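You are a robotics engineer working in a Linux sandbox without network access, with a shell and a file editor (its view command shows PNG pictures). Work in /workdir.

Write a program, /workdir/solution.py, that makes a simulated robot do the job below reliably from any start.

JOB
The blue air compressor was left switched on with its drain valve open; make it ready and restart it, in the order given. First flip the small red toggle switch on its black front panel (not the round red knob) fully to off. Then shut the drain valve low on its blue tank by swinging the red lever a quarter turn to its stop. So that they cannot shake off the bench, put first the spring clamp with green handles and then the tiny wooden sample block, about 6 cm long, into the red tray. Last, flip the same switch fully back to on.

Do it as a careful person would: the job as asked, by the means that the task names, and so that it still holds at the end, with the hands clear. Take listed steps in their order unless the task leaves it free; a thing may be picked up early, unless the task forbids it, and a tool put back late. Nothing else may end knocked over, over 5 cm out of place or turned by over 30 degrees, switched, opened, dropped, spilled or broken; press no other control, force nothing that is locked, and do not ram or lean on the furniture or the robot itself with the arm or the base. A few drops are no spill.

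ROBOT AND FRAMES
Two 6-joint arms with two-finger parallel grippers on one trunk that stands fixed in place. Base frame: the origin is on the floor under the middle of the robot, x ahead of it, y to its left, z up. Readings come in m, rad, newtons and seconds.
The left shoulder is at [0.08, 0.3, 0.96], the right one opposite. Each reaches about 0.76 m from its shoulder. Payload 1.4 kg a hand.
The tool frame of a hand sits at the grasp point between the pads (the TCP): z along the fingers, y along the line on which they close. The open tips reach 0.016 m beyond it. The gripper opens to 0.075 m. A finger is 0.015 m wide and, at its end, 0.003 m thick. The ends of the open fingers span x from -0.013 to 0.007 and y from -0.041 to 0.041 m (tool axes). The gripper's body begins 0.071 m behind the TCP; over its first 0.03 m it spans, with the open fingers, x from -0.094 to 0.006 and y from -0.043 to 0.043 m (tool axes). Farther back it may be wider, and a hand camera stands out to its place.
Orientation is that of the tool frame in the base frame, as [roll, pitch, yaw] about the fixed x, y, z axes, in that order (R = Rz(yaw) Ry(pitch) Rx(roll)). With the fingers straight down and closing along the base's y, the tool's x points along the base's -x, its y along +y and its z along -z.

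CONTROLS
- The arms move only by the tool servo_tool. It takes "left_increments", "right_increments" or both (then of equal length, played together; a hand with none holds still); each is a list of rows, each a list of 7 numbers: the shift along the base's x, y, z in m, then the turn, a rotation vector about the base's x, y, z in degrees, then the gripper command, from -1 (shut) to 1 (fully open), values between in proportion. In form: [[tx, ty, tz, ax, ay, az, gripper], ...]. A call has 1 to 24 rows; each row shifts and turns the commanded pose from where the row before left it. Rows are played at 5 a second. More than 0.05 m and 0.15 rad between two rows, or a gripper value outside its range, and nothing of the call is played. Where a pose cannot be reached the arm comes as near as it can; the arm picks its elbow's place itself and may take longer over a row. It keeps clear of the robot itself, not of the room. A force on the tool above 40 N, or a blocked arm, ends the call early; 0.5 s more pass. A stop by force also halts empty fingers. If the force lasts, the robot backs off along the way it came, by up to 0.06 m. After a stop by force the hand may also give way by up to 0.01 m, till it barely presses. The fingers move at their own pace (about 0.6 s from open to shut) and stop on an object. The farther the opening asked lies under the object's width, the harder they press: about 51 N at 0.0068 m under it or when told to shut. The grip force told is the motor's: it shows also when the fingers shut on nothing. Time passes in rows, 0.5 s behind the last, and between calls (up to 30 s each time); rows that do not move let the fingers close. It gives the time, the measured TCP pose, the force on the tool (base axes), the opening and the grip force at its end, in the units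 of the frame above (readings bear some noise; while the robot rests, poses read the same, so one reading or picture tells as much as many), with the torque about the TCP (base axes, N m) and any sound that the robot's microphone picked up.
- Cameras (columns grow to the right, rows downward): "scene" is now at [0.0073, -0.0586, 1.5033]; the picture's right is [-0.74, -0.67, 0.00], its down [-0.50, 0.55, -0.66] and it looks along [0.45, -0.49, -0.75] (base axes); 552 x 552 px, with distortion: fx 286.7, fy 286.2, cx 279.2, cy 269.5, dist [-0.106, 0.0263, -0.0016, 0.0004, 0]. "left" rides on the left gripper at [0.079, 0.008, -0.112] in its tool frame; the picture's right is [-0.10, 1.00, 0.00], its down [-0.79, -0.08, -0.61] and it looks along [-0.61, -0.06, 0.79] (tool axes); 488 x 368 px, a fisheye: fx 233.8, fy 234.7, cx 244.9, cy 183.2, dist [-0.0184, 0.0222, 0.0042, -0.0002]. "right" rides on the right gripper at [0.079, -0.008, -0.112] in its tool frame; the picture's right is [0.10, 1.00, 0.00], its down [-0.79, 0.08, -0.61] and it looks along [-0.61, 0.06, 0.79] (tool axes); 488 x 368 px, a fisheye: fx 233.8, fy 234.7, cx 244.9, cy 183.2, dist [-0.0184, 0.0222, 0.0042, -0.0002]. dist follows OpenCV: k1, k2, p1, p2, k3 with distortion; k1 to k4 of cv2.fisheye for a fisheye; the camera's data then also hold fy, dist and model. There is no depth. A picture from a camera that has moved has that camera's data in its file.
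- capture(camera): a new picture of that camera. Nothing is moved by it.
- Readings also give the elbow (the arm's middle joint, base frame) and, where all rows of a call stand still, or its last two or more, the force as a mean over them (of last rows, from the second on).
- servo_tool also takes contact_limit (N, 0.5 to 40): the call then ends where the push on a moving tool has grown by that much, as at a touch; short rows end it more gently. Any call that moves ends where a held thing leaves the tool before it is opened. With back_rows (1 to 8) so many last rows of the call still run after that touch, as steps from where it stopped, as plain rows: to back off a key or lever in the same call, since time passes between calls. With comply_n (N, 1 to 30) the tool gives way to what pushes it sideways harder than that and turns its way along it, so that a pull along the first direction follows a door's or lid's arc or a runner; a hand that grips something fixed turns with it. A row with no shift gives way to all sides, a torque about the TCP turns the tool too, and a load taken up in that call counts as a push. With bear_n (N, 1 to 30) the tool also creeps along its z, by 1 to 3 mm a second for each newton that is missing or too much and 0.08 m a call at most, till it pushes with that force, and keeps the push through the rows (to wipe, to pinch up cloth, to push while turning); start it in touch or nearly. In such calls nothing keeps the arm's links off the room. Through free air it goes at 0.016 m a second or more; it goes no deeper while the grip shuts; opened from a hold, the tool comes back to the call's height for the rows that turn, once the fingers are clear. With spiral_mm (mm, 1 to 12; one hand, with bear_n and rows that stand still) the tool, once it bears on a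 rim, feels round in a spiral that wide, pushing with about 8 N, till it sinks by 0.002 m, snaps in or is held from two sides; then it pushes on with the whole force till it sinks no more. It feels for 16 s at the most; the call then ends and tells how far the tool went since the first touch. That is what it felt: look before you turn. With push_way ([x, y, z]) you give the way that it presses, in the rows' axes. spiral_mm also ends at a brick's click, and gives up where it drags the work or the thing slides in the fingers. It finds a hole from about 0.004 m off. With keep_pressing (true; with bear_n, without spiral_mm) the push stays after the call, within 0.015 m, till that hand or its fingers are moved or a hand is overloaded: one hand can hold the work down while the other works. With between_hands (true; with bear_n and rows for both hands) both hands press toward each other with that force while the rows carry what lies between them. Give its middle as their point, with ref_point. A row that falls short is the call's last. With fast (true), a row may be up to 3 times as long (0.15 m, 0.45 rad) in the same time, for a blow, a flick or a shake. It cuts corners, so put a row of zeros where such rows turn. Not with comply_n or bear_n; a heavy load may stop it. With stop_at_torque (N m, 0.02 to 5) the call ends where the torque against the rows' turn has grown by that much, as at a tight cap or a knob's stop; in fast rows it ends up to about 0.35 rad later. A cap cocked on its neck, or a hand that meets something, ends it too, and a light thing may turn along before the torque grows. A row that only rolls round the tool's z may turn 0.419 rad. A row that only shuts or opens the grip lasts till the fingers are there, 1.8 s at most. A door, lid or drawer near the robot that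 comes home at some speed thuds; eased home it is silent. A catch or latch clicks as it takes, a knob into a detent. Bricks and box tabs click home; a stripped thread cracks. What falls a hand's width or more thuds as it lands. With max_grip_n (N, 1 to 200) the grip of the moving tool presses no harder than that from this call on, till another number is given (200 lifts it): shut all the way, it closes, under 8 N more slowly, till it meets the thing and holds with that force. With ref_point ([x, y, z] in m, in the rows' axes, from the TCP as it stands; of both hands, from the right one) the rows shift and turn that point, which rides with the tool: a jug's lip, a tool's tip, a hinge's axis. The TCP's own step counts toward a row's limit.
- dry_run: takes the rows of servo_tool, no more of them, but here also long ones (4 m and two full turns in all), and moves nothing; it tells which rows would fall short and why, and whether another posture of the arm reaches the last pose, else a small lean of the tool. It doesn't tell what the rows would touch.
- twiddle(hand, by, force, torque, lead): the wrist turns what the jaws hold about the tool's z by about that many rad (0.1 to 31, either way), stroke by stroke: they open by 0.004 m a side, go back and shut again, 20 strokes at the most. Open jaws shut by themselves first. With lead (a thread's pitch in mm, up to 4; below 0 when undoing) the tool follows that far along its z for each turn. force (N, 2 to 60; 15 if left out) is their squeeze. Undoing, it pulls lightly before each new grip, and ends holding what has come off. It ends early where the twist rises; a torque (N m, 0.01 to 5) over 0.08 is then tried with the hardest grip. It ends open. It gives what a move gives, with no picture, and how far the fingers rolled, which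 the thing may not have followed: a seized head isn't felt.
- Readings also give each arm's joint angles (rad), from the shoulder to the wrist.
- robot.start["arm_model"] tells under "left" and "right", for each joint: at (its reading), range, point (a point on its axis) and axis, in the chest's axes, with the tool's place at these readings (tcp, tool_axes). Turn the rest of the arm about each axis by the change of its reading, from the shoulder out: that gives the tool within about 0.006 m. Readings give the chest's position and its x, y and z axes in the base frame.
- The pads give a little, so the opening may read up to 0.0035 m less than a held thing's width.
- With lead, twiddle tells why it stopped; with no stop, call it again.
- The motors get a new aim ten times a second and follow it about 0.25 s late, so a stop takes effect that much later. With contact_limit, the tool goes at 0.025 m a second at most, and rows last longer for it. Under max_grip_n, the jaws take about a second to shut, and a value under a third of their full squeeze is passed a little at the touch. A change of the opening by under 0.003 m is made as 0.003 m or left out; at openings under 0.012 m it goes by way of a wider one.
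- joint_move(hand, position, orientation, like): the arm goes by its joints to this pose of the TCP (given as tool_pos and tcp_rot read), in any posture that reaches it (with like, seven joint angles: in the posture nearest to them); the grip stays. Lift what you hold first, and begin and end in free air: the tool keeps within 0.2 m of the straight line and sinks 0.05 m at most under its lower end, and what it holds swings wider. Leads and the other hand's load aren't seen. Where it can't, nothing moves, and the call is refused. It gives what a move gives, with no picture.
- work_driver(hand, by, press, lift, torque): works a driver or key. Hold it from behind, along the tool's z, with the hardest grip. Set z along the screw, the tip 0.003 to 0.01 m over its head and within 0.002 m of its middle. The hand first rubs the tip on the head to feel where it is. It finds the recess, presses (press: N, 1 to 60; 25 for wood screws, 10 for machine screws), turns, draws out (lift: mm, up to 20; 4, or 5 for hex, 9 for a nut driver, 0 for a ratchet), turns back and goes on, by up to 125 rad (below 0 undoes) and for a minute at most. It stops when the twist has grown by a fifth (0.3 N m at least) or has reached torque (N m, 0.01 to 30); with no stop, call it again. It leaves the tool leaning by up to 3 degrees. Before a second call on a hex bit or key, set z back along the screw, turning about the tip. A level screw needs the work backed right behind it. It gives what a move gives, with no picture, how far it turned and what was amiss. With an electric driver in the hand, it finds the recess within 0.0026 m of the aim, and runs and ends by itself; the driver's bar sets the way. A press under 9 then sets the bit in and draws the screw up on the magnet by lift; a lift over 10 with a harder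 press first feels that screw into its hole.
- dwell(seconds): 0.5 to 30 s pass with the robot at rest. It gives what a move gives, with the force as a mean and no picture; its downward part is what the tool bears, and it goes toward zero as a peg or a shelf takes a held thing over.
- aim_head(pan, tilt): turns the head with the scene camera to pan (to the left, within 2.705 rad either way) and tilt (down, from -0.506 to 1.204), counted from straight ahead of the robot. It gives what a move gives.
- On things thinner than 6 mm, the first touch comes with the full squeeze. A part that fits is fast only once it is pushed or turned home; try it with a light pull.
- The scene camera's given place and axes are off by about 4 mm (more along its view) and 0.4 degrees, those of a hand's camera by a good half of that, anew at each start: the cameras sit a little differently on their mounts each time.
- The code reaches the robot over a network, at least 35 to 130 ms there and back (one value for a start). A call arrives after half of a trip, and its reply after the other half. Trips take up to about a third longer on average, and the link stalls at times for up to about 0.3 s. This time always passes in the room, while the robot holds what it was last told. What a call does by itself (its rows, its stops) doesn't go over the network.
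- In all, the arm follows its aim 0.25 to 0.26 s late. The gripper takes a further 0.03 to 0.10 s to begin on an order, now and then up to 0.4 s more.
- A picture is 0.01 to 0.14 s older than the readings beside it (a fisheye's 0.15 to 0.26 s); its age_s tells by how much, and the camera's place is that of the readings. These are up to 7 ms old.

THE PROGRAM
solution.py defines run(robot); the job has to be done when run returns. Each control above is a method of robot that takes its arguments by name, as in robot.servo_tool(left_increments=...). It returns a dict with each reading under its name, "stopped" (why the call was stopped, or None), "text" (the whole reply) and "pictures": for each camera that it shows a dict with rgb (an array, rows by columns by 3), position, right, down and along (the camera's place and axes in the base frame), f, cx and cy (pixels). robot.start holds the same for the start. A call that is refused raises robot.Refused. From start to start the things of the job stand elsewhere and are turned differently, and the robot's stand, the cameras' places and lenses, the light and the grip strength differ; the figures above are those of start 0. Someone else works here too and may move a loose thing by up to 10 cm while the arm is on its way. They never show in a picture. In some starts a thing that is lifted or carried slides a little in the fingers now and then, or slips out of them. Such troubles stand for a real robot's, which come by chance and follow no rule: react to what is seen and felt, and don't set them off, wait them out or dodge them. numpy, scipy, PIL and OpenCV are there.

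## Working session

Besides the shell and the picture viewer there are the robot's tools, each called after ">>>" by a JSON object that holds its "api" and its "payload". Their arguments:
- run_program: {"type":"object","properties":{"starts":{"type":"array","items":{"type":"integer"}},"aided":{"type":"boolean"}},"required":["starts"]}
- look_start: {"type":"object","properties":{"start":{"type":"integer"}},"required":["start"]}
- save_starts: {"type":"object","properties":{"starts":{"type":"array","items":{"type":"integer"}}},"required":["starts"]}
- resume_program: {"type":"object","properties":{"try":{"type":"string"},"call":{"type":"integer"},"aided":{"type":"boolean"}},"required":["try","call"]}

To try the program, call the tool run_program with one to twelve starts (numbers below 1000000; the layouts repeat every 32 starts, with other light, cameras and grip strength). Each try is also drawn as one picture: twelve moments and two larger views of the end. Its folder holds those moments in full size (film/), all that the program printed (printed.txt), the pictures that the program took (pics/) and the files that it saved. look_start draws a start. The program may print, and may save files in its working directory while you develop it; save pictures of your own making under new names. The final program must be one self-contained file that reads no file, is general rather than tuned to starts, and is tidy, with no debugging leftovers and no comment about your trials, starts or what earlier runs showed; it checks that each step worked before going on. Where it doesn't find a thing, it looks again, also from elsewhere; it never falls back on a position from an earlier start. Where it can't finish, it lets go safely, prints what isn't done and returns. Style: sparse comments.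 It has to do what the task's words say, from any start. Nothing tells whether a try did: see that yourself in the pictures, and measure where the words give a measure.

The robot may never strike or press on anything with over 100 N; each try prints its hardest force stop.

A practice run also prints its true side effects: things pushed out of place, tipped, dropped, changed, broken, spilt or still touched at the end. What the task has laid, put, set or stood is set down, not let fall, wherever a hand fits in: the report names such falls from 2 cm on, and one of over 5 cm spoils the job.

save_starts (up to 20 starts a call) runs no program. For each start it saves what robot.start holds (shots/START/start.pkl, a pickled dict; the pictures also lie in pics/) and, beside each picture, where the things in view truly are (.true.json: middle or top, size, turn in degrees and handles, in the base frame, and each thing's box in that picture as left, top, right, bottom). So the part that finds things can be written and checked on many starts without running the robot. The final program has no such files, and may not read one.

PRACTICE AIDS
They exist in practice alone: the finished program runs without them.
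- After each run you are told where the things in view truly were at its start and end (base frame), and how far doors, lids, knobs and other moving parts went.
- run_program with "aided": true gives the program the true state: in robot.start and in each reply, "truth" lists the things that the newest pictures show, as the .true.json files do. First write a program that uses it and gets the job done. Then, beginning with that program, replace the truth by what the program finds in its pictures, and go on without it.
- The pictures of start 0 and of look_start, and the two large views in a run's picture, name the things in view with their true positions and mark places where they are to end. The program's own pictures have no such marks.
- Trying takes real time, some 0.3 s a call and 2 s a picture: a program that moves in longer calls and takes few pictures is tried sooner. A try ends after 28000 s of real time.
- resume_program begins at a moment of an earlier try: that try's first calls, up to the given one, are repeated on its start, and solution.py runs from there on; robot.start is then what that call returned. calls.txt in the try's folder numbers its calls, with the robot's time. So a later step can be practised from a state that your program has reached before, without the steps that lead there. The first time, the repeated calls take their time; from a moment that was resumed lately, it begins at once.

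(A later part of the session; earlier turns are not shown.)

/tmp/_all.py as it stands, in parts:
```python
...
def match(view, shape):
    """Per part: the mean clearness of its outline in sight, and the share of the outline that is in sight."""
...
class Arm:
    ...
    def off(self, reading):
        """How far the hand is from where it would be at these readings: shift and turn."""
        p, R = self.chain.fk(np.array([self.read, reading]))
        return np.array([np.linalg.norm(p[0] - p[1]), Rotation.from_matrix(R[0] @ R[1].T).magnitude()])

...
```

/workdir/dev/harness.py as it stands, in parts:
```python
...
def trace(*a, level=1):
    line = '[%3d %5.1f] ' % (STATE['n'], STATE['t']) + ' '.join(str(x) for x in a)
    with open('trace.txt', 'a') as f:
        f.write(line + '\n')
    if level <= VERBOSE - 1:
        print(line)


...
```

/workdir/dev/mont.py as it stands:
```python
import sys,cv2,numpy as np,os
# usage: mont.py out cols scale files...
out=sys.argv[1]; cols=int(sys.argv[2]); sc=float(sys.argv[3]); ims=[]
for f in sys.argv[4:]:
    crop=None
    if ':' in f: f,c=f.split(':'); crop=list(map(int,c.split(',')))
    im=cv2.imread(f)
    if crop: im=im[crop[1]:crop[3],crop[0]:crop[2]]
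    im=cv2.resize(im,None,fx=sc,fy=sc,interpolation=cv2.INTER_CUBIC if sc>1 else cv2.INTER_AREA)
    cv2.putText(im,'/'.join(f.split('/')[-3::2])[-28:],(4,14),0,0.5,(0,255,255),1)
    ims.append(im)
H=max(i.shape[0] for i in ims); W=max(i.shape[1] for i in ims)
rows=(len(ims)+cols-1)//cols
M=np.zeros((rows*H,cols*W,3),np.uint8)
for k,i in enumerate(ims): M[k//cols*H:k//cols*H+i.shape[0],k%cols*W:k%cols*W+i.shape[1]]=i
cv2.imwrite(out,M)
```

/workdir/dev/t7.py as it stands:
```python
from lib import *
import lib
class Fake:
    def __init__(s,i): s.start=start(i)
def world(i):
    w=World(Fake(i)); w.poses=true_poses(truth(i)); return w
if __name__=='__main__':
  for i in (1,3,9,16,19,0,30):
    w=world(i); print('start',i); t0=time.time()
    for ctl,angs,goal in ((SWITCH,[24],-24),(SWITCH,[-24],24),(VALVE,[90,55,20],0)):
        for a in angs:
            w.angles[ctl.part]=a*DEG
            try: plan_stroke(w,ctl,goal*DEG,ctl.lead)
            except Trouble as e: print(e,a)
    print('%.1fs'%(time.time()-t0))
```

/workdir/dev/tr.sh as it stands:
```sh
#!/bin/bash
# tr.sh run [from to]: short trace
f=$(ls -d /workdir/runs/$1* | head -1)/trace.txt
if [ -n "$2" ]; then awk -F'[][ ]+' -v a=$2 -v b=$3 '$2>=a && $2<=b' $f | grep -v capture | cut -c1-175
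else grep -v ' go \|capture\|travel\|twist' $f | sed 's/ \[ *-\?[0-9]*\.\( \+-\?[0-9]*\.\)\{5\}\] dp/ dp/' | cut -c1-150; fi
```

View /workdir/runs/024_start45/film.png

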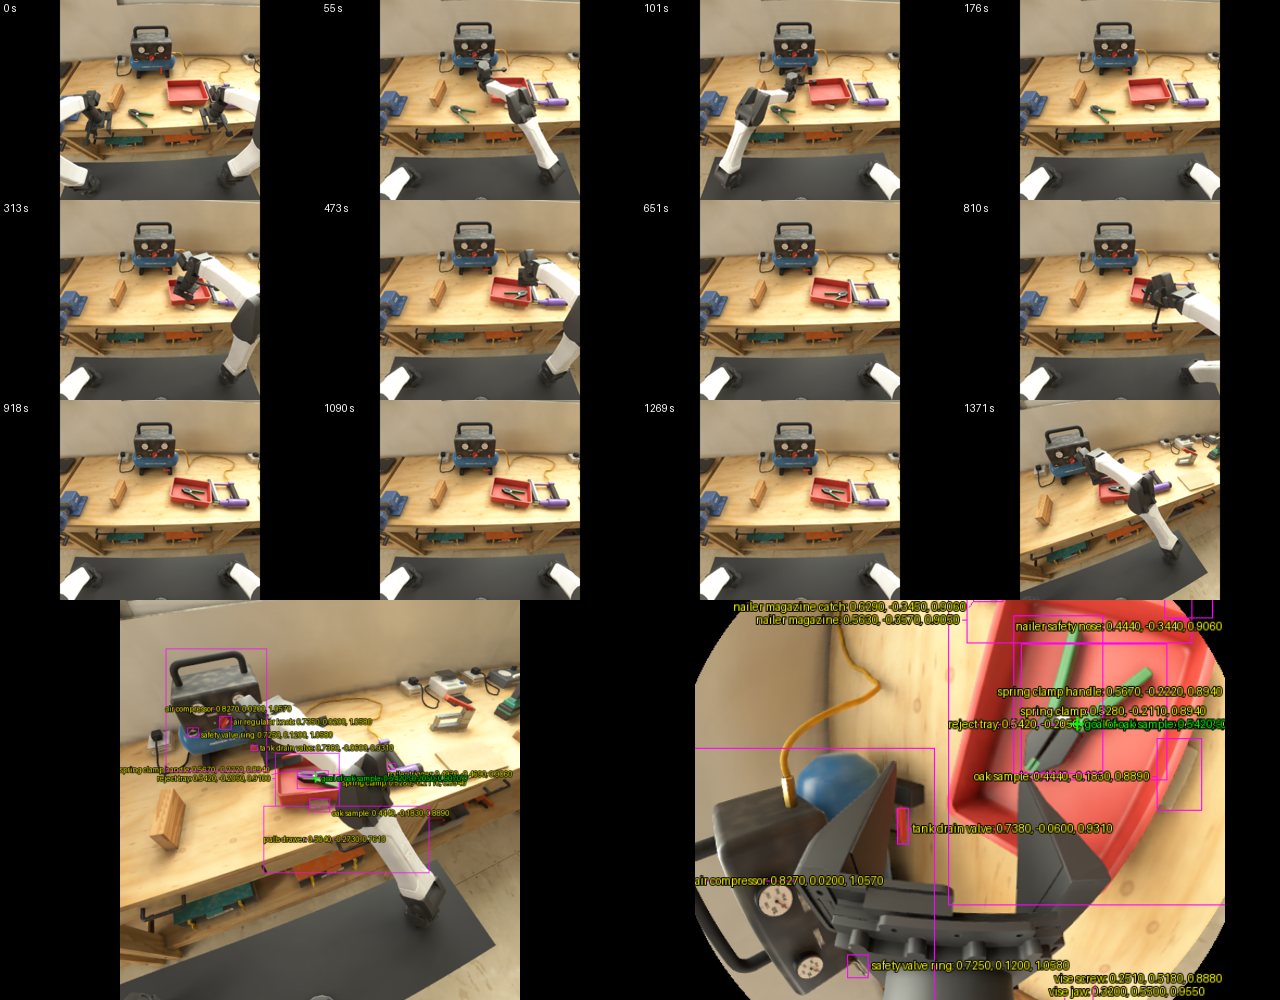

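```bash
cd /workdir; d=runs/024_start45; python dev/mont.py /tmp/a.png 4 0.8 $d/fit_159_block.jpg $d/fit_188_block.jpg $d/fit_191_miss.jpg $d/fit_197_block.jpg $d/fit_200_block.jpg $d/fit_203_block.jpg $d/fit_206_block.jpg $d/fit_213_block.jpg $d/fit_246_block.jpg $d/fit_252_block.jpg $d/fit_317_block.jpg $d/fit_143_clamp.jpg; dev/tr.sh 024_start45 41 58
```

```text
[ 41  81.0] panel left [  2.  -4.   9. -26.   6. -75.] dp [0. 1. 7.] angles [-28.6  89.5] true -24.0 90.0 [1.  1.  0.9 0.7 0.9 0.9 0.5] [1. 1.]
[ 42  82.4]   go l 0 [0.4 0.2 1. ] 0.2 deg moved [  1.  23. -32.  -9.  -7.  11.] lag [  3.  18. -15.  -8.  -3.   8.]
[ 43  84.0]   go l 0 [-0.3 -0.7  1.8] 0.3 deg moved [  15.  152. -294.  139.   19.    9.] lag [  4.  21. -16.  10.   3.   5.]
[ 44  85.0]   go l 0 [ 0.4 -0.5  1.8] 0.2 deg moved [ 1.  3. -9.  7.  2. -1.] lag [ 4. 20. -9.  4. -0. -5.]
[ 45  86.5] pinched 0.0528 force [-5.6  2.   2.4]
[ 46  87.6]   twist 0.057 width 0.0528 lag [ -2.  -2. -21.  32. -11.  53.] [-3.3  1.7 -1.3]
[ 47  88.6]   twist 0.064 width 0.0528 lag [ -1.   5. -25.  31.  -7.  59.] [-16.5   8.8  -0.9]
[ 48  89.6]   twist 0.065 width 0.0528 lag [ -2.  14. -27.  30. -11.  55.] [-6.4  3.6  1.1]
[ 49  90.6]   twist 0.069 width 0.0528 lag [ -3.  14. -13.  20. -12.  58.] [-14.4   8.4   0.8]
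[ 50  91.6]   twist 0.085 width 0.0528 lag [ -4.  15. -16.  23. -17.  72.] [-0.4 -0.3  0.8]
[ 51  93.8]    ! servo_tool {'stopped in row 5 (left hand)': 'the arm was blocked; the commanded pose is now the measured one'} stopped in row 5 (left hand): the arm was block
[ 51  93.8] STOPPED stopped in row 5 (left hand): the arm was blocked; the commanded pose is now the measured one
[ 51  93.8]   twist 0.000 width 0.0526 lag [0. 0. 0. 0. 0. 0.] [ 9.  -5.6  1.5]
[ 54  97.4]   go l 0 [ 0.5 -0.4 27.9] 4.1 deg moved [ -36. -371.  656. -352.  -38.  -10.] lag [-3. 20. -7. 49. -0. -2.]
[ 56 100.1]   go l 0 [ 0.2 -0.1  0.1] 0.3 deg moved [  47.  -13.  205. -231.  139. -455.] lag [  5. -16.   9.  -3.   8.  -7.]
[ 58 101.2] panel left [  1.  -6.   6. -13.   5. -78.] dp [-0.  0.  7.] angles [-25.1  61.1] true -24.0 62.3 [0.9 1.  0.9 0.9 0.9 0.6 0.6] [1. 1.]
[ 58 101.2] stroke valve left from 61: cost 3.98 ypr [ -10.    8. -100.] sw 0 lead 53 turn 11 open 0.071 gaps [ 5. 19. 20.]
[ 58 101.2]  travel left 2 cost 0.79 margin 0.001
```

View /tmp/a.png

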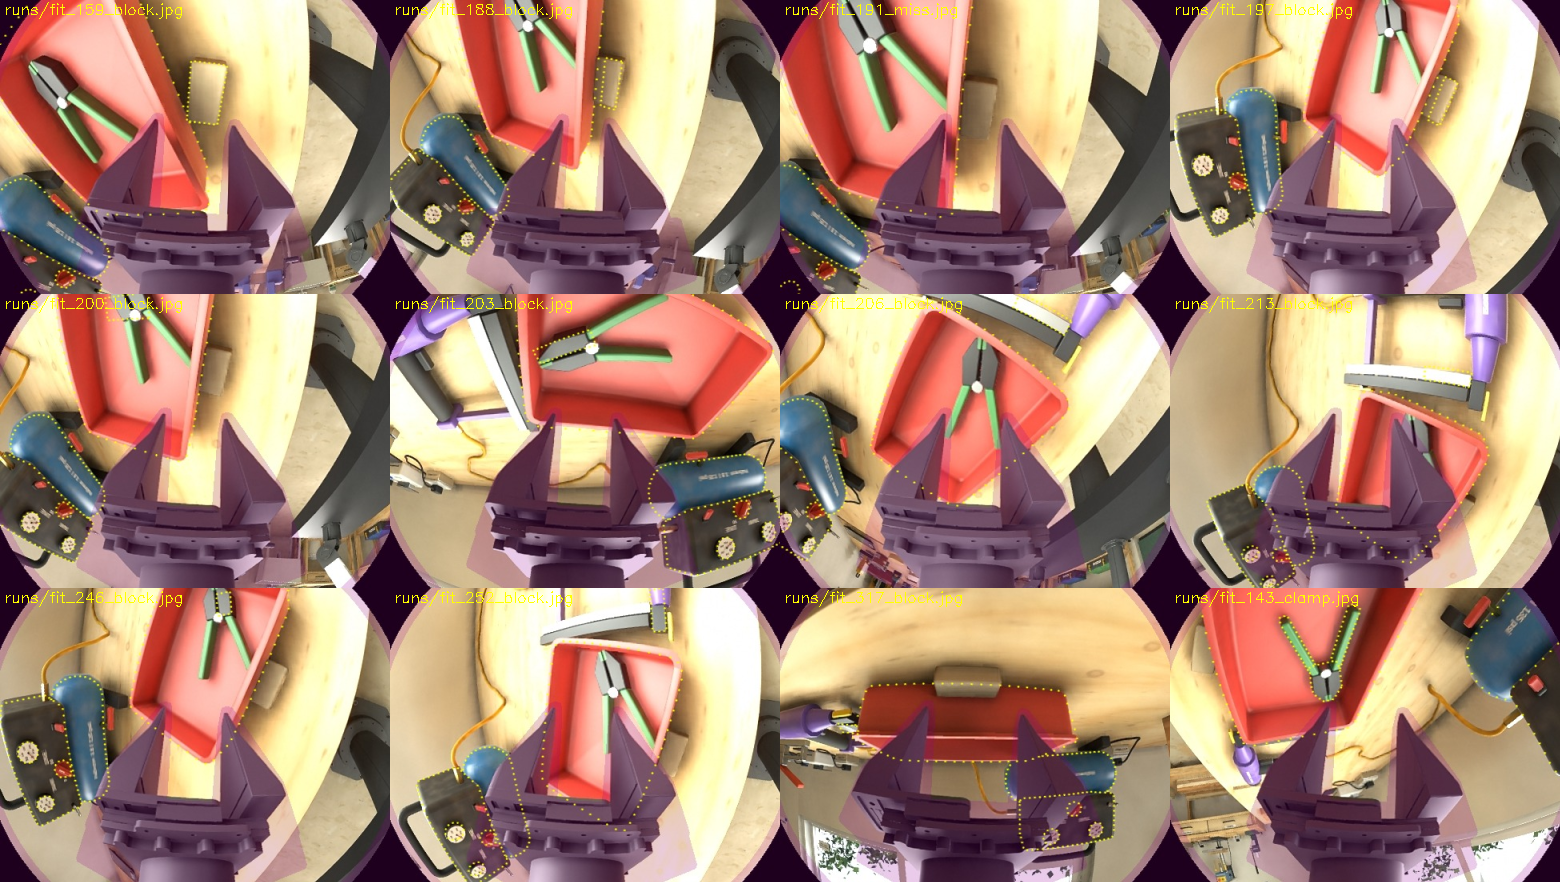

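```bash
cd /workdir && cat > dev/t57.py <<'E'
import re,glob,sys,numpy as np
for name in ('block','clamp'):
    rows=[]
    for f in sorted(glob.glob('/workdir/runs/0[12][0-9]_*/trace.txt')):
        if int(f.split('/')[3][:3])<15: continue
        for l in open(f):
            m=re.match(r'\[ *(\d+).*look %s \w+ (\d\.\d+) .*change \[(.*?)\] off (\S+) (\S+) (\S+)'%name,l)
            if m:
                ch=np.array(m[3].split(),float); off=np.array([m[4],m[5],m[6]],float)
                rows.append((f.split('/')[3]+':'+m[1],float(m[2]),np.hypot(*ch[:2])<25 and abs(ch[2])<11.5,np.hypot(*off[:2])))
    for exp in (True,False):
        for good in (True,False):
            s=sorted((r[1],r[0]) for r in rows if r[2]==exp and (r[3]<25)==good)
            print(name,'expected' if exp else 'jump','true' if good else 'FALSE',len(s),(s[:12] if good else s[::-1][:14]))
E
python dev/t57.py
```

```text
block expected true 224 [(0.67, '020_start4:131'), (0.68, '024_start45:313'), (0.7, '016_start22:158'), (0.72, '020_start14:169'), (0.79, '024_start45:188'), (0.79, '024_start45:397'), (0.83, '024_start45:197'), (0.83, '024_start45:240'), (0.83, '024_start45:403'), (0.87, '024_start45:234'), (0.88, '020_start14:166'), (0.9, '024_start41:138')]
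block expected FALSE 6 [(1.02, '015_start10:146'), (0.73, '024_start45:323'), (0.73, '024_start45:213'), (0.7, '024_start45:216'), (0.69, '024_start45:220'), (0.66, '024_start45:327')]
block jump true 6 [(0.71, '024_start45:391'), (0.75, '024_start55:142'), (0.88, '015_start7:156'), (0.92, '020_start4:125'), (0.96, '023_start18:127'), (0.97, '016_start5:134')]
block jump FALSE 8 [(0.95, '023_start52:146'), (0.79, '024_start45:252'), (0.73, '024_start45:200'), (0.71, '024_start45:320'), (0.68, '024_start45:203'), (0.65, '024_start45:246'), (0.64, '024_start45:317'), (0.62, '024_start45:206')]
clamp expected true 265 [(0.63, '020_start4:143'), (0.64, '024_start37:118'), (0.64, '024_start55:162'), (0.65, '016_start26:137'), (0.66, '016_start11:94'), (0.66, '022_start19:52'), (0.66, '023_start61:190'), (0.67, '022_start5:47'), (0.68, '015_start30:167'), (0.68, '016_start11:168'), (0.68, '022_start5:50'), (0.68, '023_start52:115')]
clamp expected FALSE 43 [(1.12, '020_start2:254'), (1.12, '020_start2:209'), (1.12, '020_start2:200'), (1.12, '020_start2:179'), (1.12, '020_start2:164'), (1.12, '020_start2:161'), (1.12, '020_start2:158'), (1.12, '020_start2:155'), (1.12, '020_start2:152'), (1.12, '020_start2:134'), (1.12, '020_start2:122'), (1.11, '020_start2:263'), (1.11, '020_start2:260'), (1.11, '020_start2:257')]
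clamp jump true 12 [(0.64, '020_start17:91'), (0.68, '015_start30:92'), (0.73, '015_start25:129'), (0.79, '023_start21:99'), (0.82, '015_start26:119'), (0.82, '024_start56:197'), (0.86, '019_start11:16'), (0.88, '015_start10:86'), (0.88, '022_start26:77'), (0.89, '016_start24:148'), (0.89, '022_start6:59'), (0.94, '022_start26:38')]
clamp jump FALSE 2 [(0.92, '023_start18:86'), (0.8, '022_start5:36')]
```

```bash
cd /workdir && cat dev/t10.py; cat dev/t53.py | head -50; grep -h 'STOPPED\|BLOCKED' runs/02[034]*/trace.txt | cut -c14-90 | sort | uniq -c | sort -rn | head -20; grep -c 'STOPPED' runs/02[034]*/trace.txt | grep -v ':0'
```

```text
from lib import *
from t7 import world
import lib
def setup(i):
    w=world(i); w.edge=-0.435; w.centre=placed(np.array([-0.26,-0.03,0]),w.poses['compressor'])[:2]
    for a in w.arms: a.read=w.rest(a)
    w.poses.setdefault('timber',np.r_[placed(np.array([-0.213,0.23,0]),w.poses['compressor'])[:2],w.poses['compressor'][2]-0.175])
    w.poses.setdefault('block',np.r_[placed(np.array([-0.33,-0.2,0]),w.poses['compressor'])[:2],0.3])
    w.forms={'clamp':CLAMP,'block':FORMS['block'][0],'tray':TRAY,'timber':TIMBER}
    return w
if __name__=='__main__':
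  import lib; lib.VERB=len(sys.argv)>2; ims=[]
  for i in eval(sys.argv[1]):
    w=setup(i); t0=time.time(); out=''
    im=np.full((250,250,3),255,np.uint8); c=w.centre
    def px(P): return (np.stack([125-(P[:,1]-c[1]+0.05)*400,125-(P[:,0]-c[0])*400],-1)).astype(np.int32)
    def dr(sh,pose,col):
        for _,C in at_pose(sh,pose): cv2.polylines(im,[cv2.convexHull(px(C))],True,col)
    for n in w.forms: dr(w.forms[n].shape,w.poses[n],(0,0,255) if n=='tray' else (150,150,150))
    for n in ('clamp','block'):
      for k in range(3):
        try: way,relay=plan_carry(w,n,k<1)
        except Trouble as e: out+=str(e); break
        out+=' | %s %s pick %.1f lean %.0f/%.0f w%.0f'%(n[0],way.arm.side[0],way.pick(w)[0],way.lean/DEG,way.tilt/DEG,way.grip.width*1000)
        if relay is None:
            ps,cs=way.landings(w,*tray_places(w,way.thing)); w.poses[n]=p=ps[cs.argmin()]
            g=footprints(w,way.thing,[p[:2]],15*DEG); j=np.abs(wrap(g[0][:,2]-p[2])).argmin()
            q=way.arm.solve(*way.hold().at(p))[0]; gp=np.min(way.arm.gaps(way.arm.raised(q[None],np.array([0,.025,.06,.1])),way.hold().opening,w.poses,[n]),-1)
            out+=' gap %.0f f %.0f r %.0f'%(g[1][j]*1000,gp[0]*1000,gp[1]*1000)
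        else: w.poses[n]=relay; out+=' RELAY'
        dr(way.thing.shape,w.poses[n],(0,150,0) if relay is None else (255,0,0))
        if relay is None: break
    out+=' look %.2f'%min(a.lookout(w.poses['tray'][:2],w.poses)[0] for a in w.arms)
    print(i,out,'%.1fs'%(time.time()-t0)); cv2.putText(im,str(i),(3,14),0,0.5,(0,0,0)); ims.append(im)
  tile(ims,8,'/tmp/m%d.png'%i)
# replay all looks of runs; summary of block/clamp-vs-tray offsets
from t49 import *
out=[]
for path in sorted(sum((glob.glob('/workdir/runs/'+g+'/look_*.pkl') for g in sys.argv[2:]),[])):
    s=pickle.load(open(path,'rb'))
    if 'camera' not in s or ('start38' in path and int(path[-7:-4])>125): continue
    w,a,s=replay(path); name=s['name']; lines=[]
    lib.trace=lambda *x,**k: lines.append(x)
    ok=w.look_down(a,[TRAY] if name=='tray' else FORMS[name][:1],s['near'],0.03 if s['load'] and name!='tray' else 0.13)
    if ok:
        l=lines[0]; sc=float(l[3]); marks=int(l[6].split()[1]); T=s['true']
        rel=(w.poses[name]-T[name])[:2]-((s['poses']['tray']-T['tray'])[:2] if name!='tray' else (s['poses']['compressor']-T['compressor'])[:2])
        out.append((path[14:],name,sc,marks,np.hypot(*rel)*1000,np.hypot(*(w.poses[name]-s['near'])[:2])*1000,np.sqrt(((a.error/a.DOUBT)**2).mean())))
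    else: out.append((path[14:],name,0,0,np.nan,np.nan,np.nan))
pickle.dump(out,open(sys.argv[1],'wb'))
     40 LOCKED
      3 TOPPED stopped in row 6 (right hand): the held thing left the tool; the comma
      1 TOPPED stopped in row 7 (right hand): the held thing left the tool; the comma
      1 TOPPED stopped in row 7 (left hand): the held thing left the tool; the comman
      1 TOPPED stopped in row 6 (left hand): the held thing left the tool; the comman
      1 TOPPED stopped in row 5 (left hand): the arm was blocked; the commanded pose 
      1 TOPPED stopped in row 5 (left hand): the arm was blocked (hand on something o
      1 TOPPED stopped in row 2 (left hand): the held thing left the tool; the comman
      1 TOPPED stopped in row 13 (right hand): the arm was blocked (hand on something
      1 TOPPED stopped in row 1 (left hand): the held thing left the tool; the comman
      1 TOPPED None
runs/020_start11/trace.txt:1
runs/020_start13/trace.txt:1
runs/020_start14/trace.txt:1
runs/020_start2/trace.txt:1
runs/020_start26/trace.txt:2
runs/024_start37/trace.txt:1
runs/024_start38/trace.txt:1
runs/024_start41/trace.txt:1
runs/024_start45/trace.txt:1
runs/024_start56/trace.txt:2
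```

```bash
cd /workdir && for s in 37 56 38; do echo == $s; dev/tr.sh 024_start$s | grep -v 'panel\|pressed\|click\|berth'; done | cut -c1-140
```

```text
== 37
[ 11  21.1] spot tray [1. 0. 0. 0.] off 3 3 -0
[ 11  21.1] spot timber [0.91 0.9  0.   0.  ] off 6 1 2
[ 11  21.1] spot clamp [0.91 0.   0.   0.  ] off 5 4 -2
[ 11  21.1] spot block [1.   0.99 0.   0.  ] off 4 1 -0
[ 11  21.1] stroke switch left from 24: cost 1.02 ypr [  0.   2. -90.] sw 0 lead 22 turn 17 open 0.037 gaps [ 2. 30. 64.]
[ 23  53.0] pinched 0.0069 force [-1.8  0.1  0.9]
[ 35  65.0] stroke valve left from 89: cost 4.36 ypr [ -10.   12. -100.] sw 0 lead 81 turn 40 open 0.071 gaps [ 3. 17. 28.]
[ 45  78.0] pinched 0.0527 force [0.1 0.8 1.7]
[ 58  91.3] stroke valve left from 61: cost 3.41 ypr [ -15.   12. -100.] sw 0 lead 54 turn 40 open 0.071 gaps [ 2. 16. 26.]
[ 71 106.4] pinched 0.049 force [-5.7  0.3  0.7]
[ 89 131.0] spot tray [1. 0. 0. 0.] off 3 4 -0
[ 89 131.0] spot block [1.   0.99 0.   0.  ] off 4 1 -1
[ 89 131.0] spot clamp [0.91 0.   0.   0.  ] off 5 4 -2
[ 89 131.0] carry clamp left cost 4.80 pick 1.88 lay 2.92 (best 2.92) lean -24 tilt 0 width 0.009  
[ 92 150.4] look clamp left 1.04 []  marks 6 dp [ 5.  1. -1.] change [-6. -3.  2.] off -1 1 -0
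[ 95 153.3] look clamp left 0.99 []  marks 5 dp [ 3. -1. -2.] change [-2. -3.  0.] off -3 -2 0
[ 99 158.3] gripped clamp 0.01 [-1. -0. -1.] [-2.6 -1.2 -0.5]
[100 160.6] lifted clamp 0.01
[103 167.3] look tray left 1.06 []  marks 5 dp [ 3.  4. -3.] change [-5. -2.  0.] off -3 1 0
[113 182.7] down 0.0099 [ 1. -1.  2.] [-2.9  1.  -1.1]
[118 187.9] look clamp left 0.64 []  marks 6 dp [ 2.  3. -5.] change [ 3. -7. -0.] off 2 -2 1
[122 203.4] spot tray [1. 0. 0. 0.] off 3 3 -0
[122 203.4] spot clamp [0. 0. 0. 0.] 
[122 203.4] spot block [1.   0.99 0.   0.  ] off 4 1 -0
[122 203.4] carry block left cost 3.36 pick 1.74 lay 1.62 (best 0.36) lean -32 tilt 0 width 0.029  
[125 239.1] look block left 1.13 []  marks 6 dp [ 8.  4. -5.] change [-1.  2. -0.] off 3 2 -0
[130 244.3] look block left 1.03 []  marks 6 dp [ 7.  2. -8.] change [-4. -1.  0.] off -2 1 -0
[135 250.0] gripped block 0.0281 [ 1. -1.  0.] [-5.2  0.3  1.4]
[136 251.8] lifted block 0.0281
[139 256.3] look tray left 1.10 []  marks 5 dp [ 4.  9. -7.] change [-2. -2. -0.] off 0 2 -1
[141 257.7] look clamp NOT SEEN 0.36
[144 263.6]    ! servo_tool {'stopped in row 2 (left hand)': 'the held thing left the tool; the commanded pose is now the measured one'} sto
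[144 263.6] STOPPED stopped in row 2 (left hand): the held thing left the tool; the commanded pose is now the measured one
[144 263.6] NOT DOWN [-0. -1. 19.] [ 2.8 -2.8  1.5]
[151 275.3] spot tray [1. 0. 0. 0.] off 3 3 -0
[151 275.3] spot clamp [0. 0. 0. 0.] 
[151 275.3] spot block [0.99 0.99 0.99 0.96] off -2 5 -1
[151 275.3] lookout left 0.79 [-0.93  0.69  0.8   0.88 -0.46  1.49]
[155 314.0] look block left 1.10 []  marks 6 dp [ 9.  1. -6.] change [ 5. -1.  0.] off 3 4 -1
[155 314.0] carry block right cost 2.17 pick 1.82 lay 0.36 (best 0.36) lean -24 tilt 0 width 0.029  
[160 331.3] look block right 1.15 []  marks 6 dp [1. 8. 4.] change [-2.  0.  0.] off 2 4 -0
[163 334.2] look block right 1.15 []  marks 6 dp [-0. 10.  4.] change [1. 0. 1.] off 3 5 1
[170 342.5] gripped block 0.029 [ 0. -0.  2.] [0.6 0.3 0.9]
[171 344.3] lifted block 0.029
[174 347.9] look tray right 1.06 []  marks 5 dp [1. 9. 2.] change [-3.  1.  0.] off 0 6 -0
[176 349.2] look clamp NOT SEEN 0.60
[180 356.3] down 0.029 [ 1. -0. -2.] [4.8 3.1 2.2]
[185 361.4] look block NOT SEEN 0.60
[185 361.4] lookout left 0.78 [-0.92  0.64  0.88  0.86 -0.47  1.48]
[190 377.4] look block left 1.13 []  marks 6 dp [ 7.  3. -5.] change [-3.  3. -0.] off 2 8 -0
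[190 377.4] stroke switch left from -24: cost 1.02 ypr [  0.  -2. -90.] sw 0 lead 22 turn 17 open 0.037 gaps [  2.  62. 113.]
[201 396.4] pinched 0.0068 force [-6.1  1.2  0.1]
== 56
[ 11  22.3] spot tray [0.99 0.99 0.   0.  ] off -0 -6 0
[ 11  22.3] spot timber [0.97 0.97 0.   0.  ] off -2 -5 1
[ 11  22.3] spot clamp [0.9  0.89 0.   0.  ] off -5 -8 0
[ 11  22.3] spot block [0.97 0.97 0.   0.  ] off -1 -6 1
[ 11  22.3] stroke switch left from 24: cost 1.27 ypr [ -5.   2. -85.] sw 0 lead 22 turn 17 open 0.037 gaps [ 2. 48. 68.]
[ 21  51.4] pinched 0.0076 force [-6.7  2.2  0. ]
[ 33  63.5] stroke valve right from 89: cost 4.62 ypr [   0.   12. -106.] sw 1 lead 72 turn 46 open 0.071 gaps [ 4. 11. 20.]
[ 47  91.3]    ! servo_tool {'stopped in row 13 (right hand)': 'the arm was blocked (hand on something outside); the commanded pose is now t
[ 47  91.3] STOPPED stopped in row 13 (right hand): the arm was blocked (hand on something outside); the commanded pose is now the measured 
[ 48  92.7] BLOCKED
[ 49  93.7] stroke valve left from 90: cost 5.35 ypr [  -5.    8. -100.] sw 0 lead 80 turn 11 open 0.071 gaps [ 6. 21. 22.]
[ 63 119.2] pinched 0.0524 force [-0.3  0.   1.1]
[ 71 126.5] stroke valve right from 81: cost 4.10 ypr [   0.   12. -100.] sw 1 lead 71 turn 34 open 0.071 gaps [ 4. 14. 28.]
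[ 86 154.9] BLOCKED
[ 88 157.4] BLOCKED
[ 89 158.4] stroke valve left from 82: cost 4.57 ypr [ -10.    8. -100.] sw 0 lead 73 turn 17 open 0.071 gaps [ 5. 17. 22.]
[104 185.0] pinched 0.0529 force [ 6.3 -4.5 -0.5]
[113 193.9] stroke valve left from 66: cost 3.92 ypr [ -10.    8. -100.] sw 0 lead 57 turn 17 open 0.071 gaps [ 5. 16. 20.]
[127 209.5] pinched 0.0219 force [-17.1   8.2   2.1]
[136 218.1] stroke valve left from 21: cost 2.78 ypr [-10.  12. -94.] sw 0 lead 19 turn 11 open 0.069 gaps [ 4. 13. 25.]
[148 231.7] pinched 0.0143 force [-1.5  0.3  1.6]
[161 249.6] spot tray [0.99 0.99 0.   0.  ] off -0 -6 0
[161 249.6] spot block [0.98 0.97 0.97 0.  ] off -1 -6 1
[161 249.6] spot clamp [0.9 0.9 0.  0. ] off -5 -8 0
[161 249.6] carry clamp right cost 2.37 pick 0.95 lay 1.42 (best 1.09) lean -24 tilt -11 width 0.041  
[164 271.4] look clamp right 0.92 []  marks 0 dp [2. 8. 7.] change [3. 1. 0.] off -2 -7 0
[167 275.5] look clamp right 0.92 []  marks 5 dp [14. 14.  1.] change [14.  6. -2.] off 12 -1 -2
[167 275.5] carry clamp right cost 2.55 pick 1.66 lay 0.90 (best 0.90) lean -16 tilt 0 width 0.009  
[170 286.8] look clamp right 1.05 []  marks 6 dp [-6. 14. 12.] change [-10.   5.   0.] off 2 4 -2
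[173 289.9] look clamp right 1.04 []  marks 6 dp [-5. 17.  8.] change [ 1.  3. -1.] off 4 7 -2
[181 298.4] gripped clamp 0.0103 [2. 1. 3.] [-0.7 -1.7  4.5]
[182 300.7]    ! servo_tool {'stopped in row 6 (right hand)': 'the held thing left the tool; the commanded pose is now the measured one'} st
[182 300.7] STOPPED stopped in row 6 (right hand): the held thing left the tool; the commanded pose is now the measured one
[182 300.7] lifted clamp 0.0
[187 308.7] spot tray [0.99 0.99 0.   0.  ] off -0 -5 -0
[187 308.7] spot block [0.95 0.95 0.95 0.  ] off -1 -6 0
[187 308.7] spot clamp [0.88 0.   0.   0.  ] off -5 -7 0
[187 308.7] carry clamp right cost 2.18 pick 0.95 lay 1.23 (best 1.08) lean -24 tilt -11 width 0.041  
[190 330.5] look clamp right 1.07 []  marks 6 dp [-10.   6.  13.] change [ 3.  5. -1.] off -2 -2 -1
[197 338.2] look clamp right 0.82 []  marks 5 dp [ 0. 15.  7.] change [ 57.  17. -19.] off 9 6 -2
[197 338.2] carry clamp right cost 2.59 pick 1.95 lay 0.64 (best 0.62) lean -24 tilt 0 width 0.009  
[200 356.5] look clamp right 1.06 []  marks 6 dp [-12.  11.  13.] change [-8. -7.  1.] off 1 -1 -1
[203 359.5] look clamp right 1.04 []  marks 6 dp [-9. 13.  8.] change [ 1.  1. -1.] off 2 0 -1
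[210 367.1] gripped clamp 0.0103 [0. 0. 2.] [-3.7 -4.2  0.2]
[211 369.1] lifted clamp 0.0103
[214 377.5] look tray right 1.10 []  marks 0 dp [-2. -3. 13.] change [-0.  4. -1.] off -0 -1 -1
[221 389.2] down 0.01 [6. 5. 9.] [-9.5 -1.   0.7]
[226 394.0] look clamp right 0.91 []  marks 6 dp [-0. -3. 12.] change [-1.  3.  0.] off 2 -1 -2
[230 406.1] spot tray [0.99 0.99 0.   0.  ] off -0 -6 0
[230 406.1] spot clamp [0. 0. 0. 0.] 
[230 406.1] spot block [0.96 0.95 0.63 0.57] off -1 -6 0
[230 406.1] carry block right cost 1.22 pick 0.89 lay 0.32 (best 0.00) lean -24 tilt 0 width 0.029  
[233 440.8] look block right 1.13 []  marks 6 dp [-8. -1. 10.] change [-1. -1. -1.] off -2 -7 -0
[237 444.8] look block right 1.08 []  marks 6 dp [-7.  0.  8.] change [ 1.  0. -1.] off -1 -7 -1
[241 449.4] gripped block 0.0292 [ 0. -0. -0.] [0.1 0.9 2.7]
[242 451.4] lifted block 0.0292
[245 456.1] look tray right 1.09 []  marks 5 dp [ 6. -1.  7.] change [4. 7. 0.] off 4 1 0
[247 457.4] look clamp right 0.81 []  marks 6 dp [ 5. -3. 12.] change [2. 2. 2.] off 8 3 -0
[251 464.7] down 0.0292 [ 2.  0. 10.] [5.1 0.7 5.9]
[256 469.9] look block right 1.13 []  marks 6 dp [ 4. -2.  8.] change [-5.  1.  1.] off 5 -1 -0
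[256 469.9] stroke switch right from -24: cost 1.28 ypr [  0.   0. -90.] sw 0 lead 24 turn 11 open 0.037 gaps [  3.  62. 121.]
[267 484.4] pinched 0.007 force [0.7 1.3 0.4]
== 38
[  9  18.9] spot tray [1.   0.69 0.   0.  ] off -5 -5 -1
[  9  18.9] spot timber [0.94 0.94 0.   0.  ] off -1 -2 2
[  9  18.9] spot clamp [0.88 0.   0.   0.  ] off -6 -0 -1
[  9  18.9] spot block [1.   1.   1.   0.99] off -4 -4 -0
[  9  18.9] stroke switch left from 24: cost 1.02 ypr [  0.   2. -90.] sw 0 lead 22 turn 17 open 0.037 gaps [ 2. 37. 63.]
[ 19  48.3] pinched 0.0067 force [-9.1  3.2  0. ]
[ 31  60.8] stroke valve left from 88: cost 4.68 ypr [ -10.   12. -100.] sw 0 lead 80 turn 40 open 0.071 gaps [ 3. 15. 28.]
[ 41  74.5] pinched 0.0525 force [-5.3  1.2  1. ]
[ 54  88.2] stroke valve left from 52: cost 3.04 ypr [-10.  12. -94.] sw 0 lead 50 turn 23 open 0.071 gaps [ 3. 16. 33.]
[ 66 103.3]    ! servo_tool {'stopped in row 1 (left hand)': 'the held thing left the tool; the commanded pose is now the measured one'} sto
[ 66 103.3] STOPPED stopped in row 1 (left hand): the held thing left the tool; the commanded pose is now the measured one
[ 66 103.3] pinched 0.0163 force [-0.5  0.   0.5]
[ 82 123.9] spot tray [1.   0.77 0.   0.  ] off -5 -5 -1
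[ 82 123.9] spot block [1.   1.   1.   0.99] off -5 -4 -0
[ 82 123.9] spot clamp [0.88 0.   0.   0.  ] off -6 -0 -1
[ 82 123.9] carry clamp left cost 4.40 pick 1.88 lay 2.52 (best 2.47) lean -24 tilt 0 width 0.009  
[ 85 146.0] look clamp left 1.08 []  marks 6 dp [-3.  1.  6.] change [ 7. -3. -0.] off 2 -3 -1
[ 88 149.5] look clamp left 1.05 []  marks 6 dp [-2.  0.  3.] change [ 0.  1. -0.] off 2 -3 -2
[ 92 154.3] gripped clamp 0.0102 [2. 1. 0.] [-3.7 -0.1  0.6]
[ 93 156.3] lifted clamp 0.0102
[ 96 164.3] look tray left 1.12 []  marks 0 dp [-0. -1. -0.] change [ 0.  3. -1.] off -4 -2 -2
[100 175.7] down 0.0099 [-0.  0. -0.] [-3.2  1.5 -0.3]
[105 181.1] look clamp left 0.73 []  marks 6 dp [-3. -5.  0.] change [-8.  1.  0.] off -3 -2 -1
[109 196.4] spot tray [1. 0. 0. 0.] off -5 -5 -1
[109 196.4] spot clamp [0. 0. 0. 0.] 
[109 196.4] spot block [1.   1.   0.99 0.93] off -5 -4 -1
[109 196.4] carry block right cost 2.48 pick 2.15 lay 0.33 (best 0.00) lean 0 tilt 0 width 0.059  
[113 235.0] look block right 1.12 []  marks 6 dp [ -3. -12.  -4.] change [1. 1. 0.] off -3 -3 -0
[116 239.1] look block right 1.13 []  marks 6 dp [ -3. -12.  -2.] change [-0.  0. -0.] off -3 -3 -0
[120 244.0] gripped block 0.0749 [ 2.  3. 20.] [-5.1 -1.8  7.7]
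[127 255.8] spot tray [1. 0. 0. 0.] off -5 -5 -1
[127 255.8] spot clamp [0. 0. 0. 0.] 
[127 255.8] spot block [1.   1.   1.   0.99] off -4 -4 -2
[127 255.8] carry block right cost 2.15 pick 2.00 lay 0.15 (best 0.00) lean 0 tilt 0 width 0.059  
[131 294.2] look block right 1.15 []  marks 6 dp [ -3. -14.  -2.] change [0. 0. 2.] off -4 -4 -0
[135 299.4] look block right 1.13 []  marks 6 dp [ -3. -12.  -2.] change [0. 1. 0.] off -4 -3 -0
[141 306.4] gripped block 0.0749 [ 2.  2. 19.] [-5.  -3.5  8.2]
[148 318.3] spot tray [1.   0.61 0.   0.  ] off -5 -5 -1
[148 318.3] spot clamp [0. 0. 0. 0.] 
[148 318.3] spot block [1. 1. 1. 0.] off -4 -4 0
[148 318.3] carry block right cost 1.62 pick 1.47 lay 0.15 (best 0.00) lean 0 tilt 0 width 0.059  
[152 356.8] look block right 1.13 []  marks 6 dp [ -2. -14.  -2.] change [ 1.  0. -0.] off -3 -4 -0
[156 360.8] look block right 1.14 []  marks 6 dp [ -2. -13.  -2.] change [ 0.  1. -0.] off -3 -3 -0
[162 367.7] gripped block 0.0749 [ 3.  2. 19.] [-4.  -2.5  8. ]
[169 379.4] spot tray [1.  0.8 0.  0. ] off -5 -5 -1
[169 379.4] spot clamp [0. 0. 0. 0.] 
[169 379.4] spot block [1.   1.   0.99 0.94] off -5 -4 0
[169 379.4] carry block right cost 1.45 pick 1.30 lay 0.15 (best 0.00) lean 0 tilt 0 width 0.059  
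[173 417.8] look block right 1.14 []  marks 6 dp [ -2. -14.  -2.] change [ 1.  0. -0.] off -4 -4 0
[177 422.9] look block right 1.14 []  marks 6 dp [ -3. -12.  -2.] change [ 0.  1. -0.] off -4 -3 -0
[183 430.4] gripped block 0.0608 [-0. -0. -0.] [-0.2 -0.4  6.7]
[184 432.4] lifted block 0.0608
[188 440.0] look tray right 1.12 []  marks 5 dp [-4. -7. -0.] change [ 6. -1.  1.] off 1 -6 0
[190 441.6] look clamp NOT SEEN 0.15
[195 449.4] down 0.0608 [ 1.  2. 10.] [-0.5  0.5  6.3]
[200 455.3] look block right 1.05 []  marks 6 dp [-3. -8. -1.] change [ 4. -0. -0.] off 1 -6 -0
[200 455.3] stroke switch left from -24: cost 1.02 ypr [ -0.  -2. -90.] sw 0 lead 22 turn 17 open 0.037 gaps [  2.  62. 113.]
[213 477.9] pinched 0.0067 force [-7.6  2.6  0.8]
```

```bash
cd /workdir && dev/tr.sh 024_start56 33 49; dev/tr.sh 024_start56 71 89; ls runs/024_start56/fit_0[3-8]*; ls runs/024_start56/film
```

```text
[ 33  63.5] panel left [-3.  3.  2.  8.  9. 44.] dp [-2. -4. -7.] angles [-27.5  88.6] true -24.0 90.0 [1.  1.  1.  1.  1.  0.6 0.7] [1. 1.]
[ 33  63.5] stroke valve right from 89: cost 4.62 ypr [   0.   12. -106.] sw 1 lead 72 turn 46 open 0.071 gaps [ 4. 11. 20.]
[ 33  63.5]  travel left 4 cost 0.25 margin 0.015
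[ 35  71.9]   go l 0 [-3.1 -2.9  1.8] 0.8 deg moved [ 1178. -1372.   828.   733.   483.  1495.] lag [12.  0. -1. 11. 18.  6.]
[ 35  71.9]  travel right 3 cost 1.77 margin 0.000
[ 37  79.6]   go r 0 [-1.1  4.6  6.1] 0.7 deg moved [ 1210.  1466.  -767.  -702.   609. -1709.] lag [-4. 16.  2. -6. -2.  3.]
[ 39  80.6] panel right [ 13. -14.   4. -58.  32.   5.] dp [-4.  3. 19.] angles [-24.1  90. ] true -24.0 90.0 [1.  1.  0.9 1.  1.  0.1 0.5] [1. 1.]
[ 40  82.3]   go r 0 [ 0.3 -0.2  2.1] 0.3 deg moved [ -59.  218. -377.  230.  -76.   -7.] lag [-4. 17. -1. -1. -6. -8.]
[ 41  83.2]   go r 1 [ 0.1 -1.1 -1.1] 0.3 deg moved [-2. -1. 12. -7. -3. -7.] lag [-2. 19.  3. -6. -3. -6.]
[ 43  84.3] panel right [ 10. -12.   4. -56.  31.   8.] dp [-2.  3. 18.] angles [-26.9  89.6] true -24.0 90.0 [0.9 1.  1.  1.  0.8 0.5 0.3] [1. 1.]
[ 44  85.7]   go r 0 [-0.3  0.6 -5.2] 0.7 deg moved [  5.  32. -59.  31.   5.   1.] lag [ 3.  9.  3. -8.  4. -5.]
[ 45  86.7]   go r 1 [-0.1  0.1 -3.9] 0.5 deg moved [-1. -4.  6. -7. -2. -3.] lag [  3. -20.   7. -12.   5.  -2.]
[ 46  87.7]   go r 2 [-0.4 -0.   0.4] 0.3 deg moved [  0.  -9.  10. -13.   1.   2.] lag [  3. -16.  -2.  -2.   5.   3.]
[ 47  91.3]    ! servo_tool {'stopped in row 13 (right hand)': 'the arm was blocked (hand on something outside); the commanded pose is now the measured one'} stopped in row 13
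[ 47  91.3] STOPPED stopped in row 13 (right hand): the arm was blocked (hand on something outside); the commanded pose is now the measured one
[ 48  92.7]   go r 0 [ 9.6 -1.5 70.1] 11.8 deg moved [  18. -323.  484. -351.   28.   30.] lag [ 12.  49.   9. 117.   2. -17.]
[ 48  92.7] BLOCKED
[ 49  93.7] stroke valve left from 90: cost 5.35 ypr [  -5.    8. -100.] sw 0 lead 80 turn 11 open 0.071 gaps [ 6. 21. 22.]
[ 71 126.5] panel left [ 7.  1. -9. 30. 31. 45.] dp [ 1. -1. -6.] angles [-27.3  81.4] true -24.0 82.0 [1.  1.  0.9 0.8 0.9 0.9 0.6] [1. 1.]
[ 71 126.5] stroke valve right from 81: cost 4.10 ypr [   0.   12. -100.] sw 1 lead 71 turn 34 open 0.071 gaps [ 4. 14. 28.]
[ 71 126.5]  travel left 3 cost 0.93 margin 0.003
[ 73 135.3]   go l 0 [ 0.4 -2.3  1.1] 1.5 deg moved [ 1122. -1507.   705.   846.   445.  1815.] lag [13. -2. -1. 25. 20.  8.]
[ 73 135.3]  travel right 3 cost 1.76 margin 0.000
[ 75 142.9]   go r 0 [-1.6  3.4  2.2] 0.5 deg moved [ 1207.  1516.  -805.  -662.   578. -1614.] lag [-3. 15.  1. -8. -1.  2.]
[ 77 143.9] panel right [ 18.  -6.  14. -93.  40.   8.] dp [-4.  6. 17.] angles [-25.2  81.8] true -24.0 82.0 [1.  1.  0.9 0.9 1.  0.7 0.3] [1. 1.]
[ 78 145.5]   go r 0 [ 0.7 -1.2  1.7] 0.7 deg moved [ -50.  161. -303.  148.  -49.   -1.] lag [ -2.  18. -10.  15.  -4.   2.]
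[ 79 146.5]   go r 1 [-0.3  1.1 -1.8] 0.2 deg moved [ 3.  5. -7. 16. -1. -0.] lag [  2.  16. -11.  18.  -2.   1.]
[ 80 147.4]   go r 2 [-1.   0.5 -3.5] 0.7 deg moved [ 0. -1. -1. 13.  1.  3.] lag [  1. -18. -12.   7.  -1.  -2.]
[ 81 148.4]   go r 3 [0.3 1.  2.8] 0.2 deg moved [-0. -2. -9. -4.  0. -2.] lag [ -0. -18.  -3. -12.  -1.  -7.]
[ 82 149.4]   go r 4 [1.  0.9 4.5] 0.7 deg moved [ -1.   0.   2. -13.   0.  -3.] lag [ -1. -18.   9.  -5.  -2.  -5.]
[ 84 150.4] panel right [ 11. -14.   9. -60.  21.   3.] dp [-2.  5. 18.] angles [-23.4  81.6] true -24.0 82.0 [0.9 1.  1.  0.7 0.9 0.6 0.3] [1. 1.]
[ 85 151.9]   go r 0 [ 0.2 -1.   0.7] 0.3 deg moved [ 10.  41. -61.  21.  32.  12.] lag [ 5. 19. -5.  0.  8.  2.]
[ 86 154.9]   go r 0 [-25.   -1.7 -56.3] 10.2 deg moved [  15.  297. -439.  297.  109.   16.] lag [ -40.   18.   30.  -30. -134.  -29.]
[ 86 154.9] BLOCKED
[ 88 157.4]   go r 0 [ 2.8 -1.8 32.7] 6.9 deg moved [  29. -286.  486. -297.   41.   33.] lag [  7.  23.  18.  73.  -4. -18.]
[ 88 157.4] BLOCKED
[ 89 158.4] stroke valve left from 82: cost 4.57 ypr [ -10.    8. -100.] sw 0 lead 73 turn 17 open 0.071 gaps [ 5. 17. 22.]
runs/024_start56/fit_033_panel.jpg
runs/024_start56/fit_039_panel.jpg
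runs/024_start56/fit_043_panel.jpg
runs/024_start56/fit_056_panel.jpg
runs/024_start56/fit_059_panel.jpg
runs/024_start56/fit_071_panel.jpg
runs/024_start56/fit_077_panel.jpg
runs/024_start56/fit_084_panel.jpg
00_0s.png
01_22s.png
02_54s.png
03_82s.png
04_106s.png
05_135s.png
06_177s.png
07_220s.png
08_270s.png
09_329s.png
10_406s.png
11_502s.png
```

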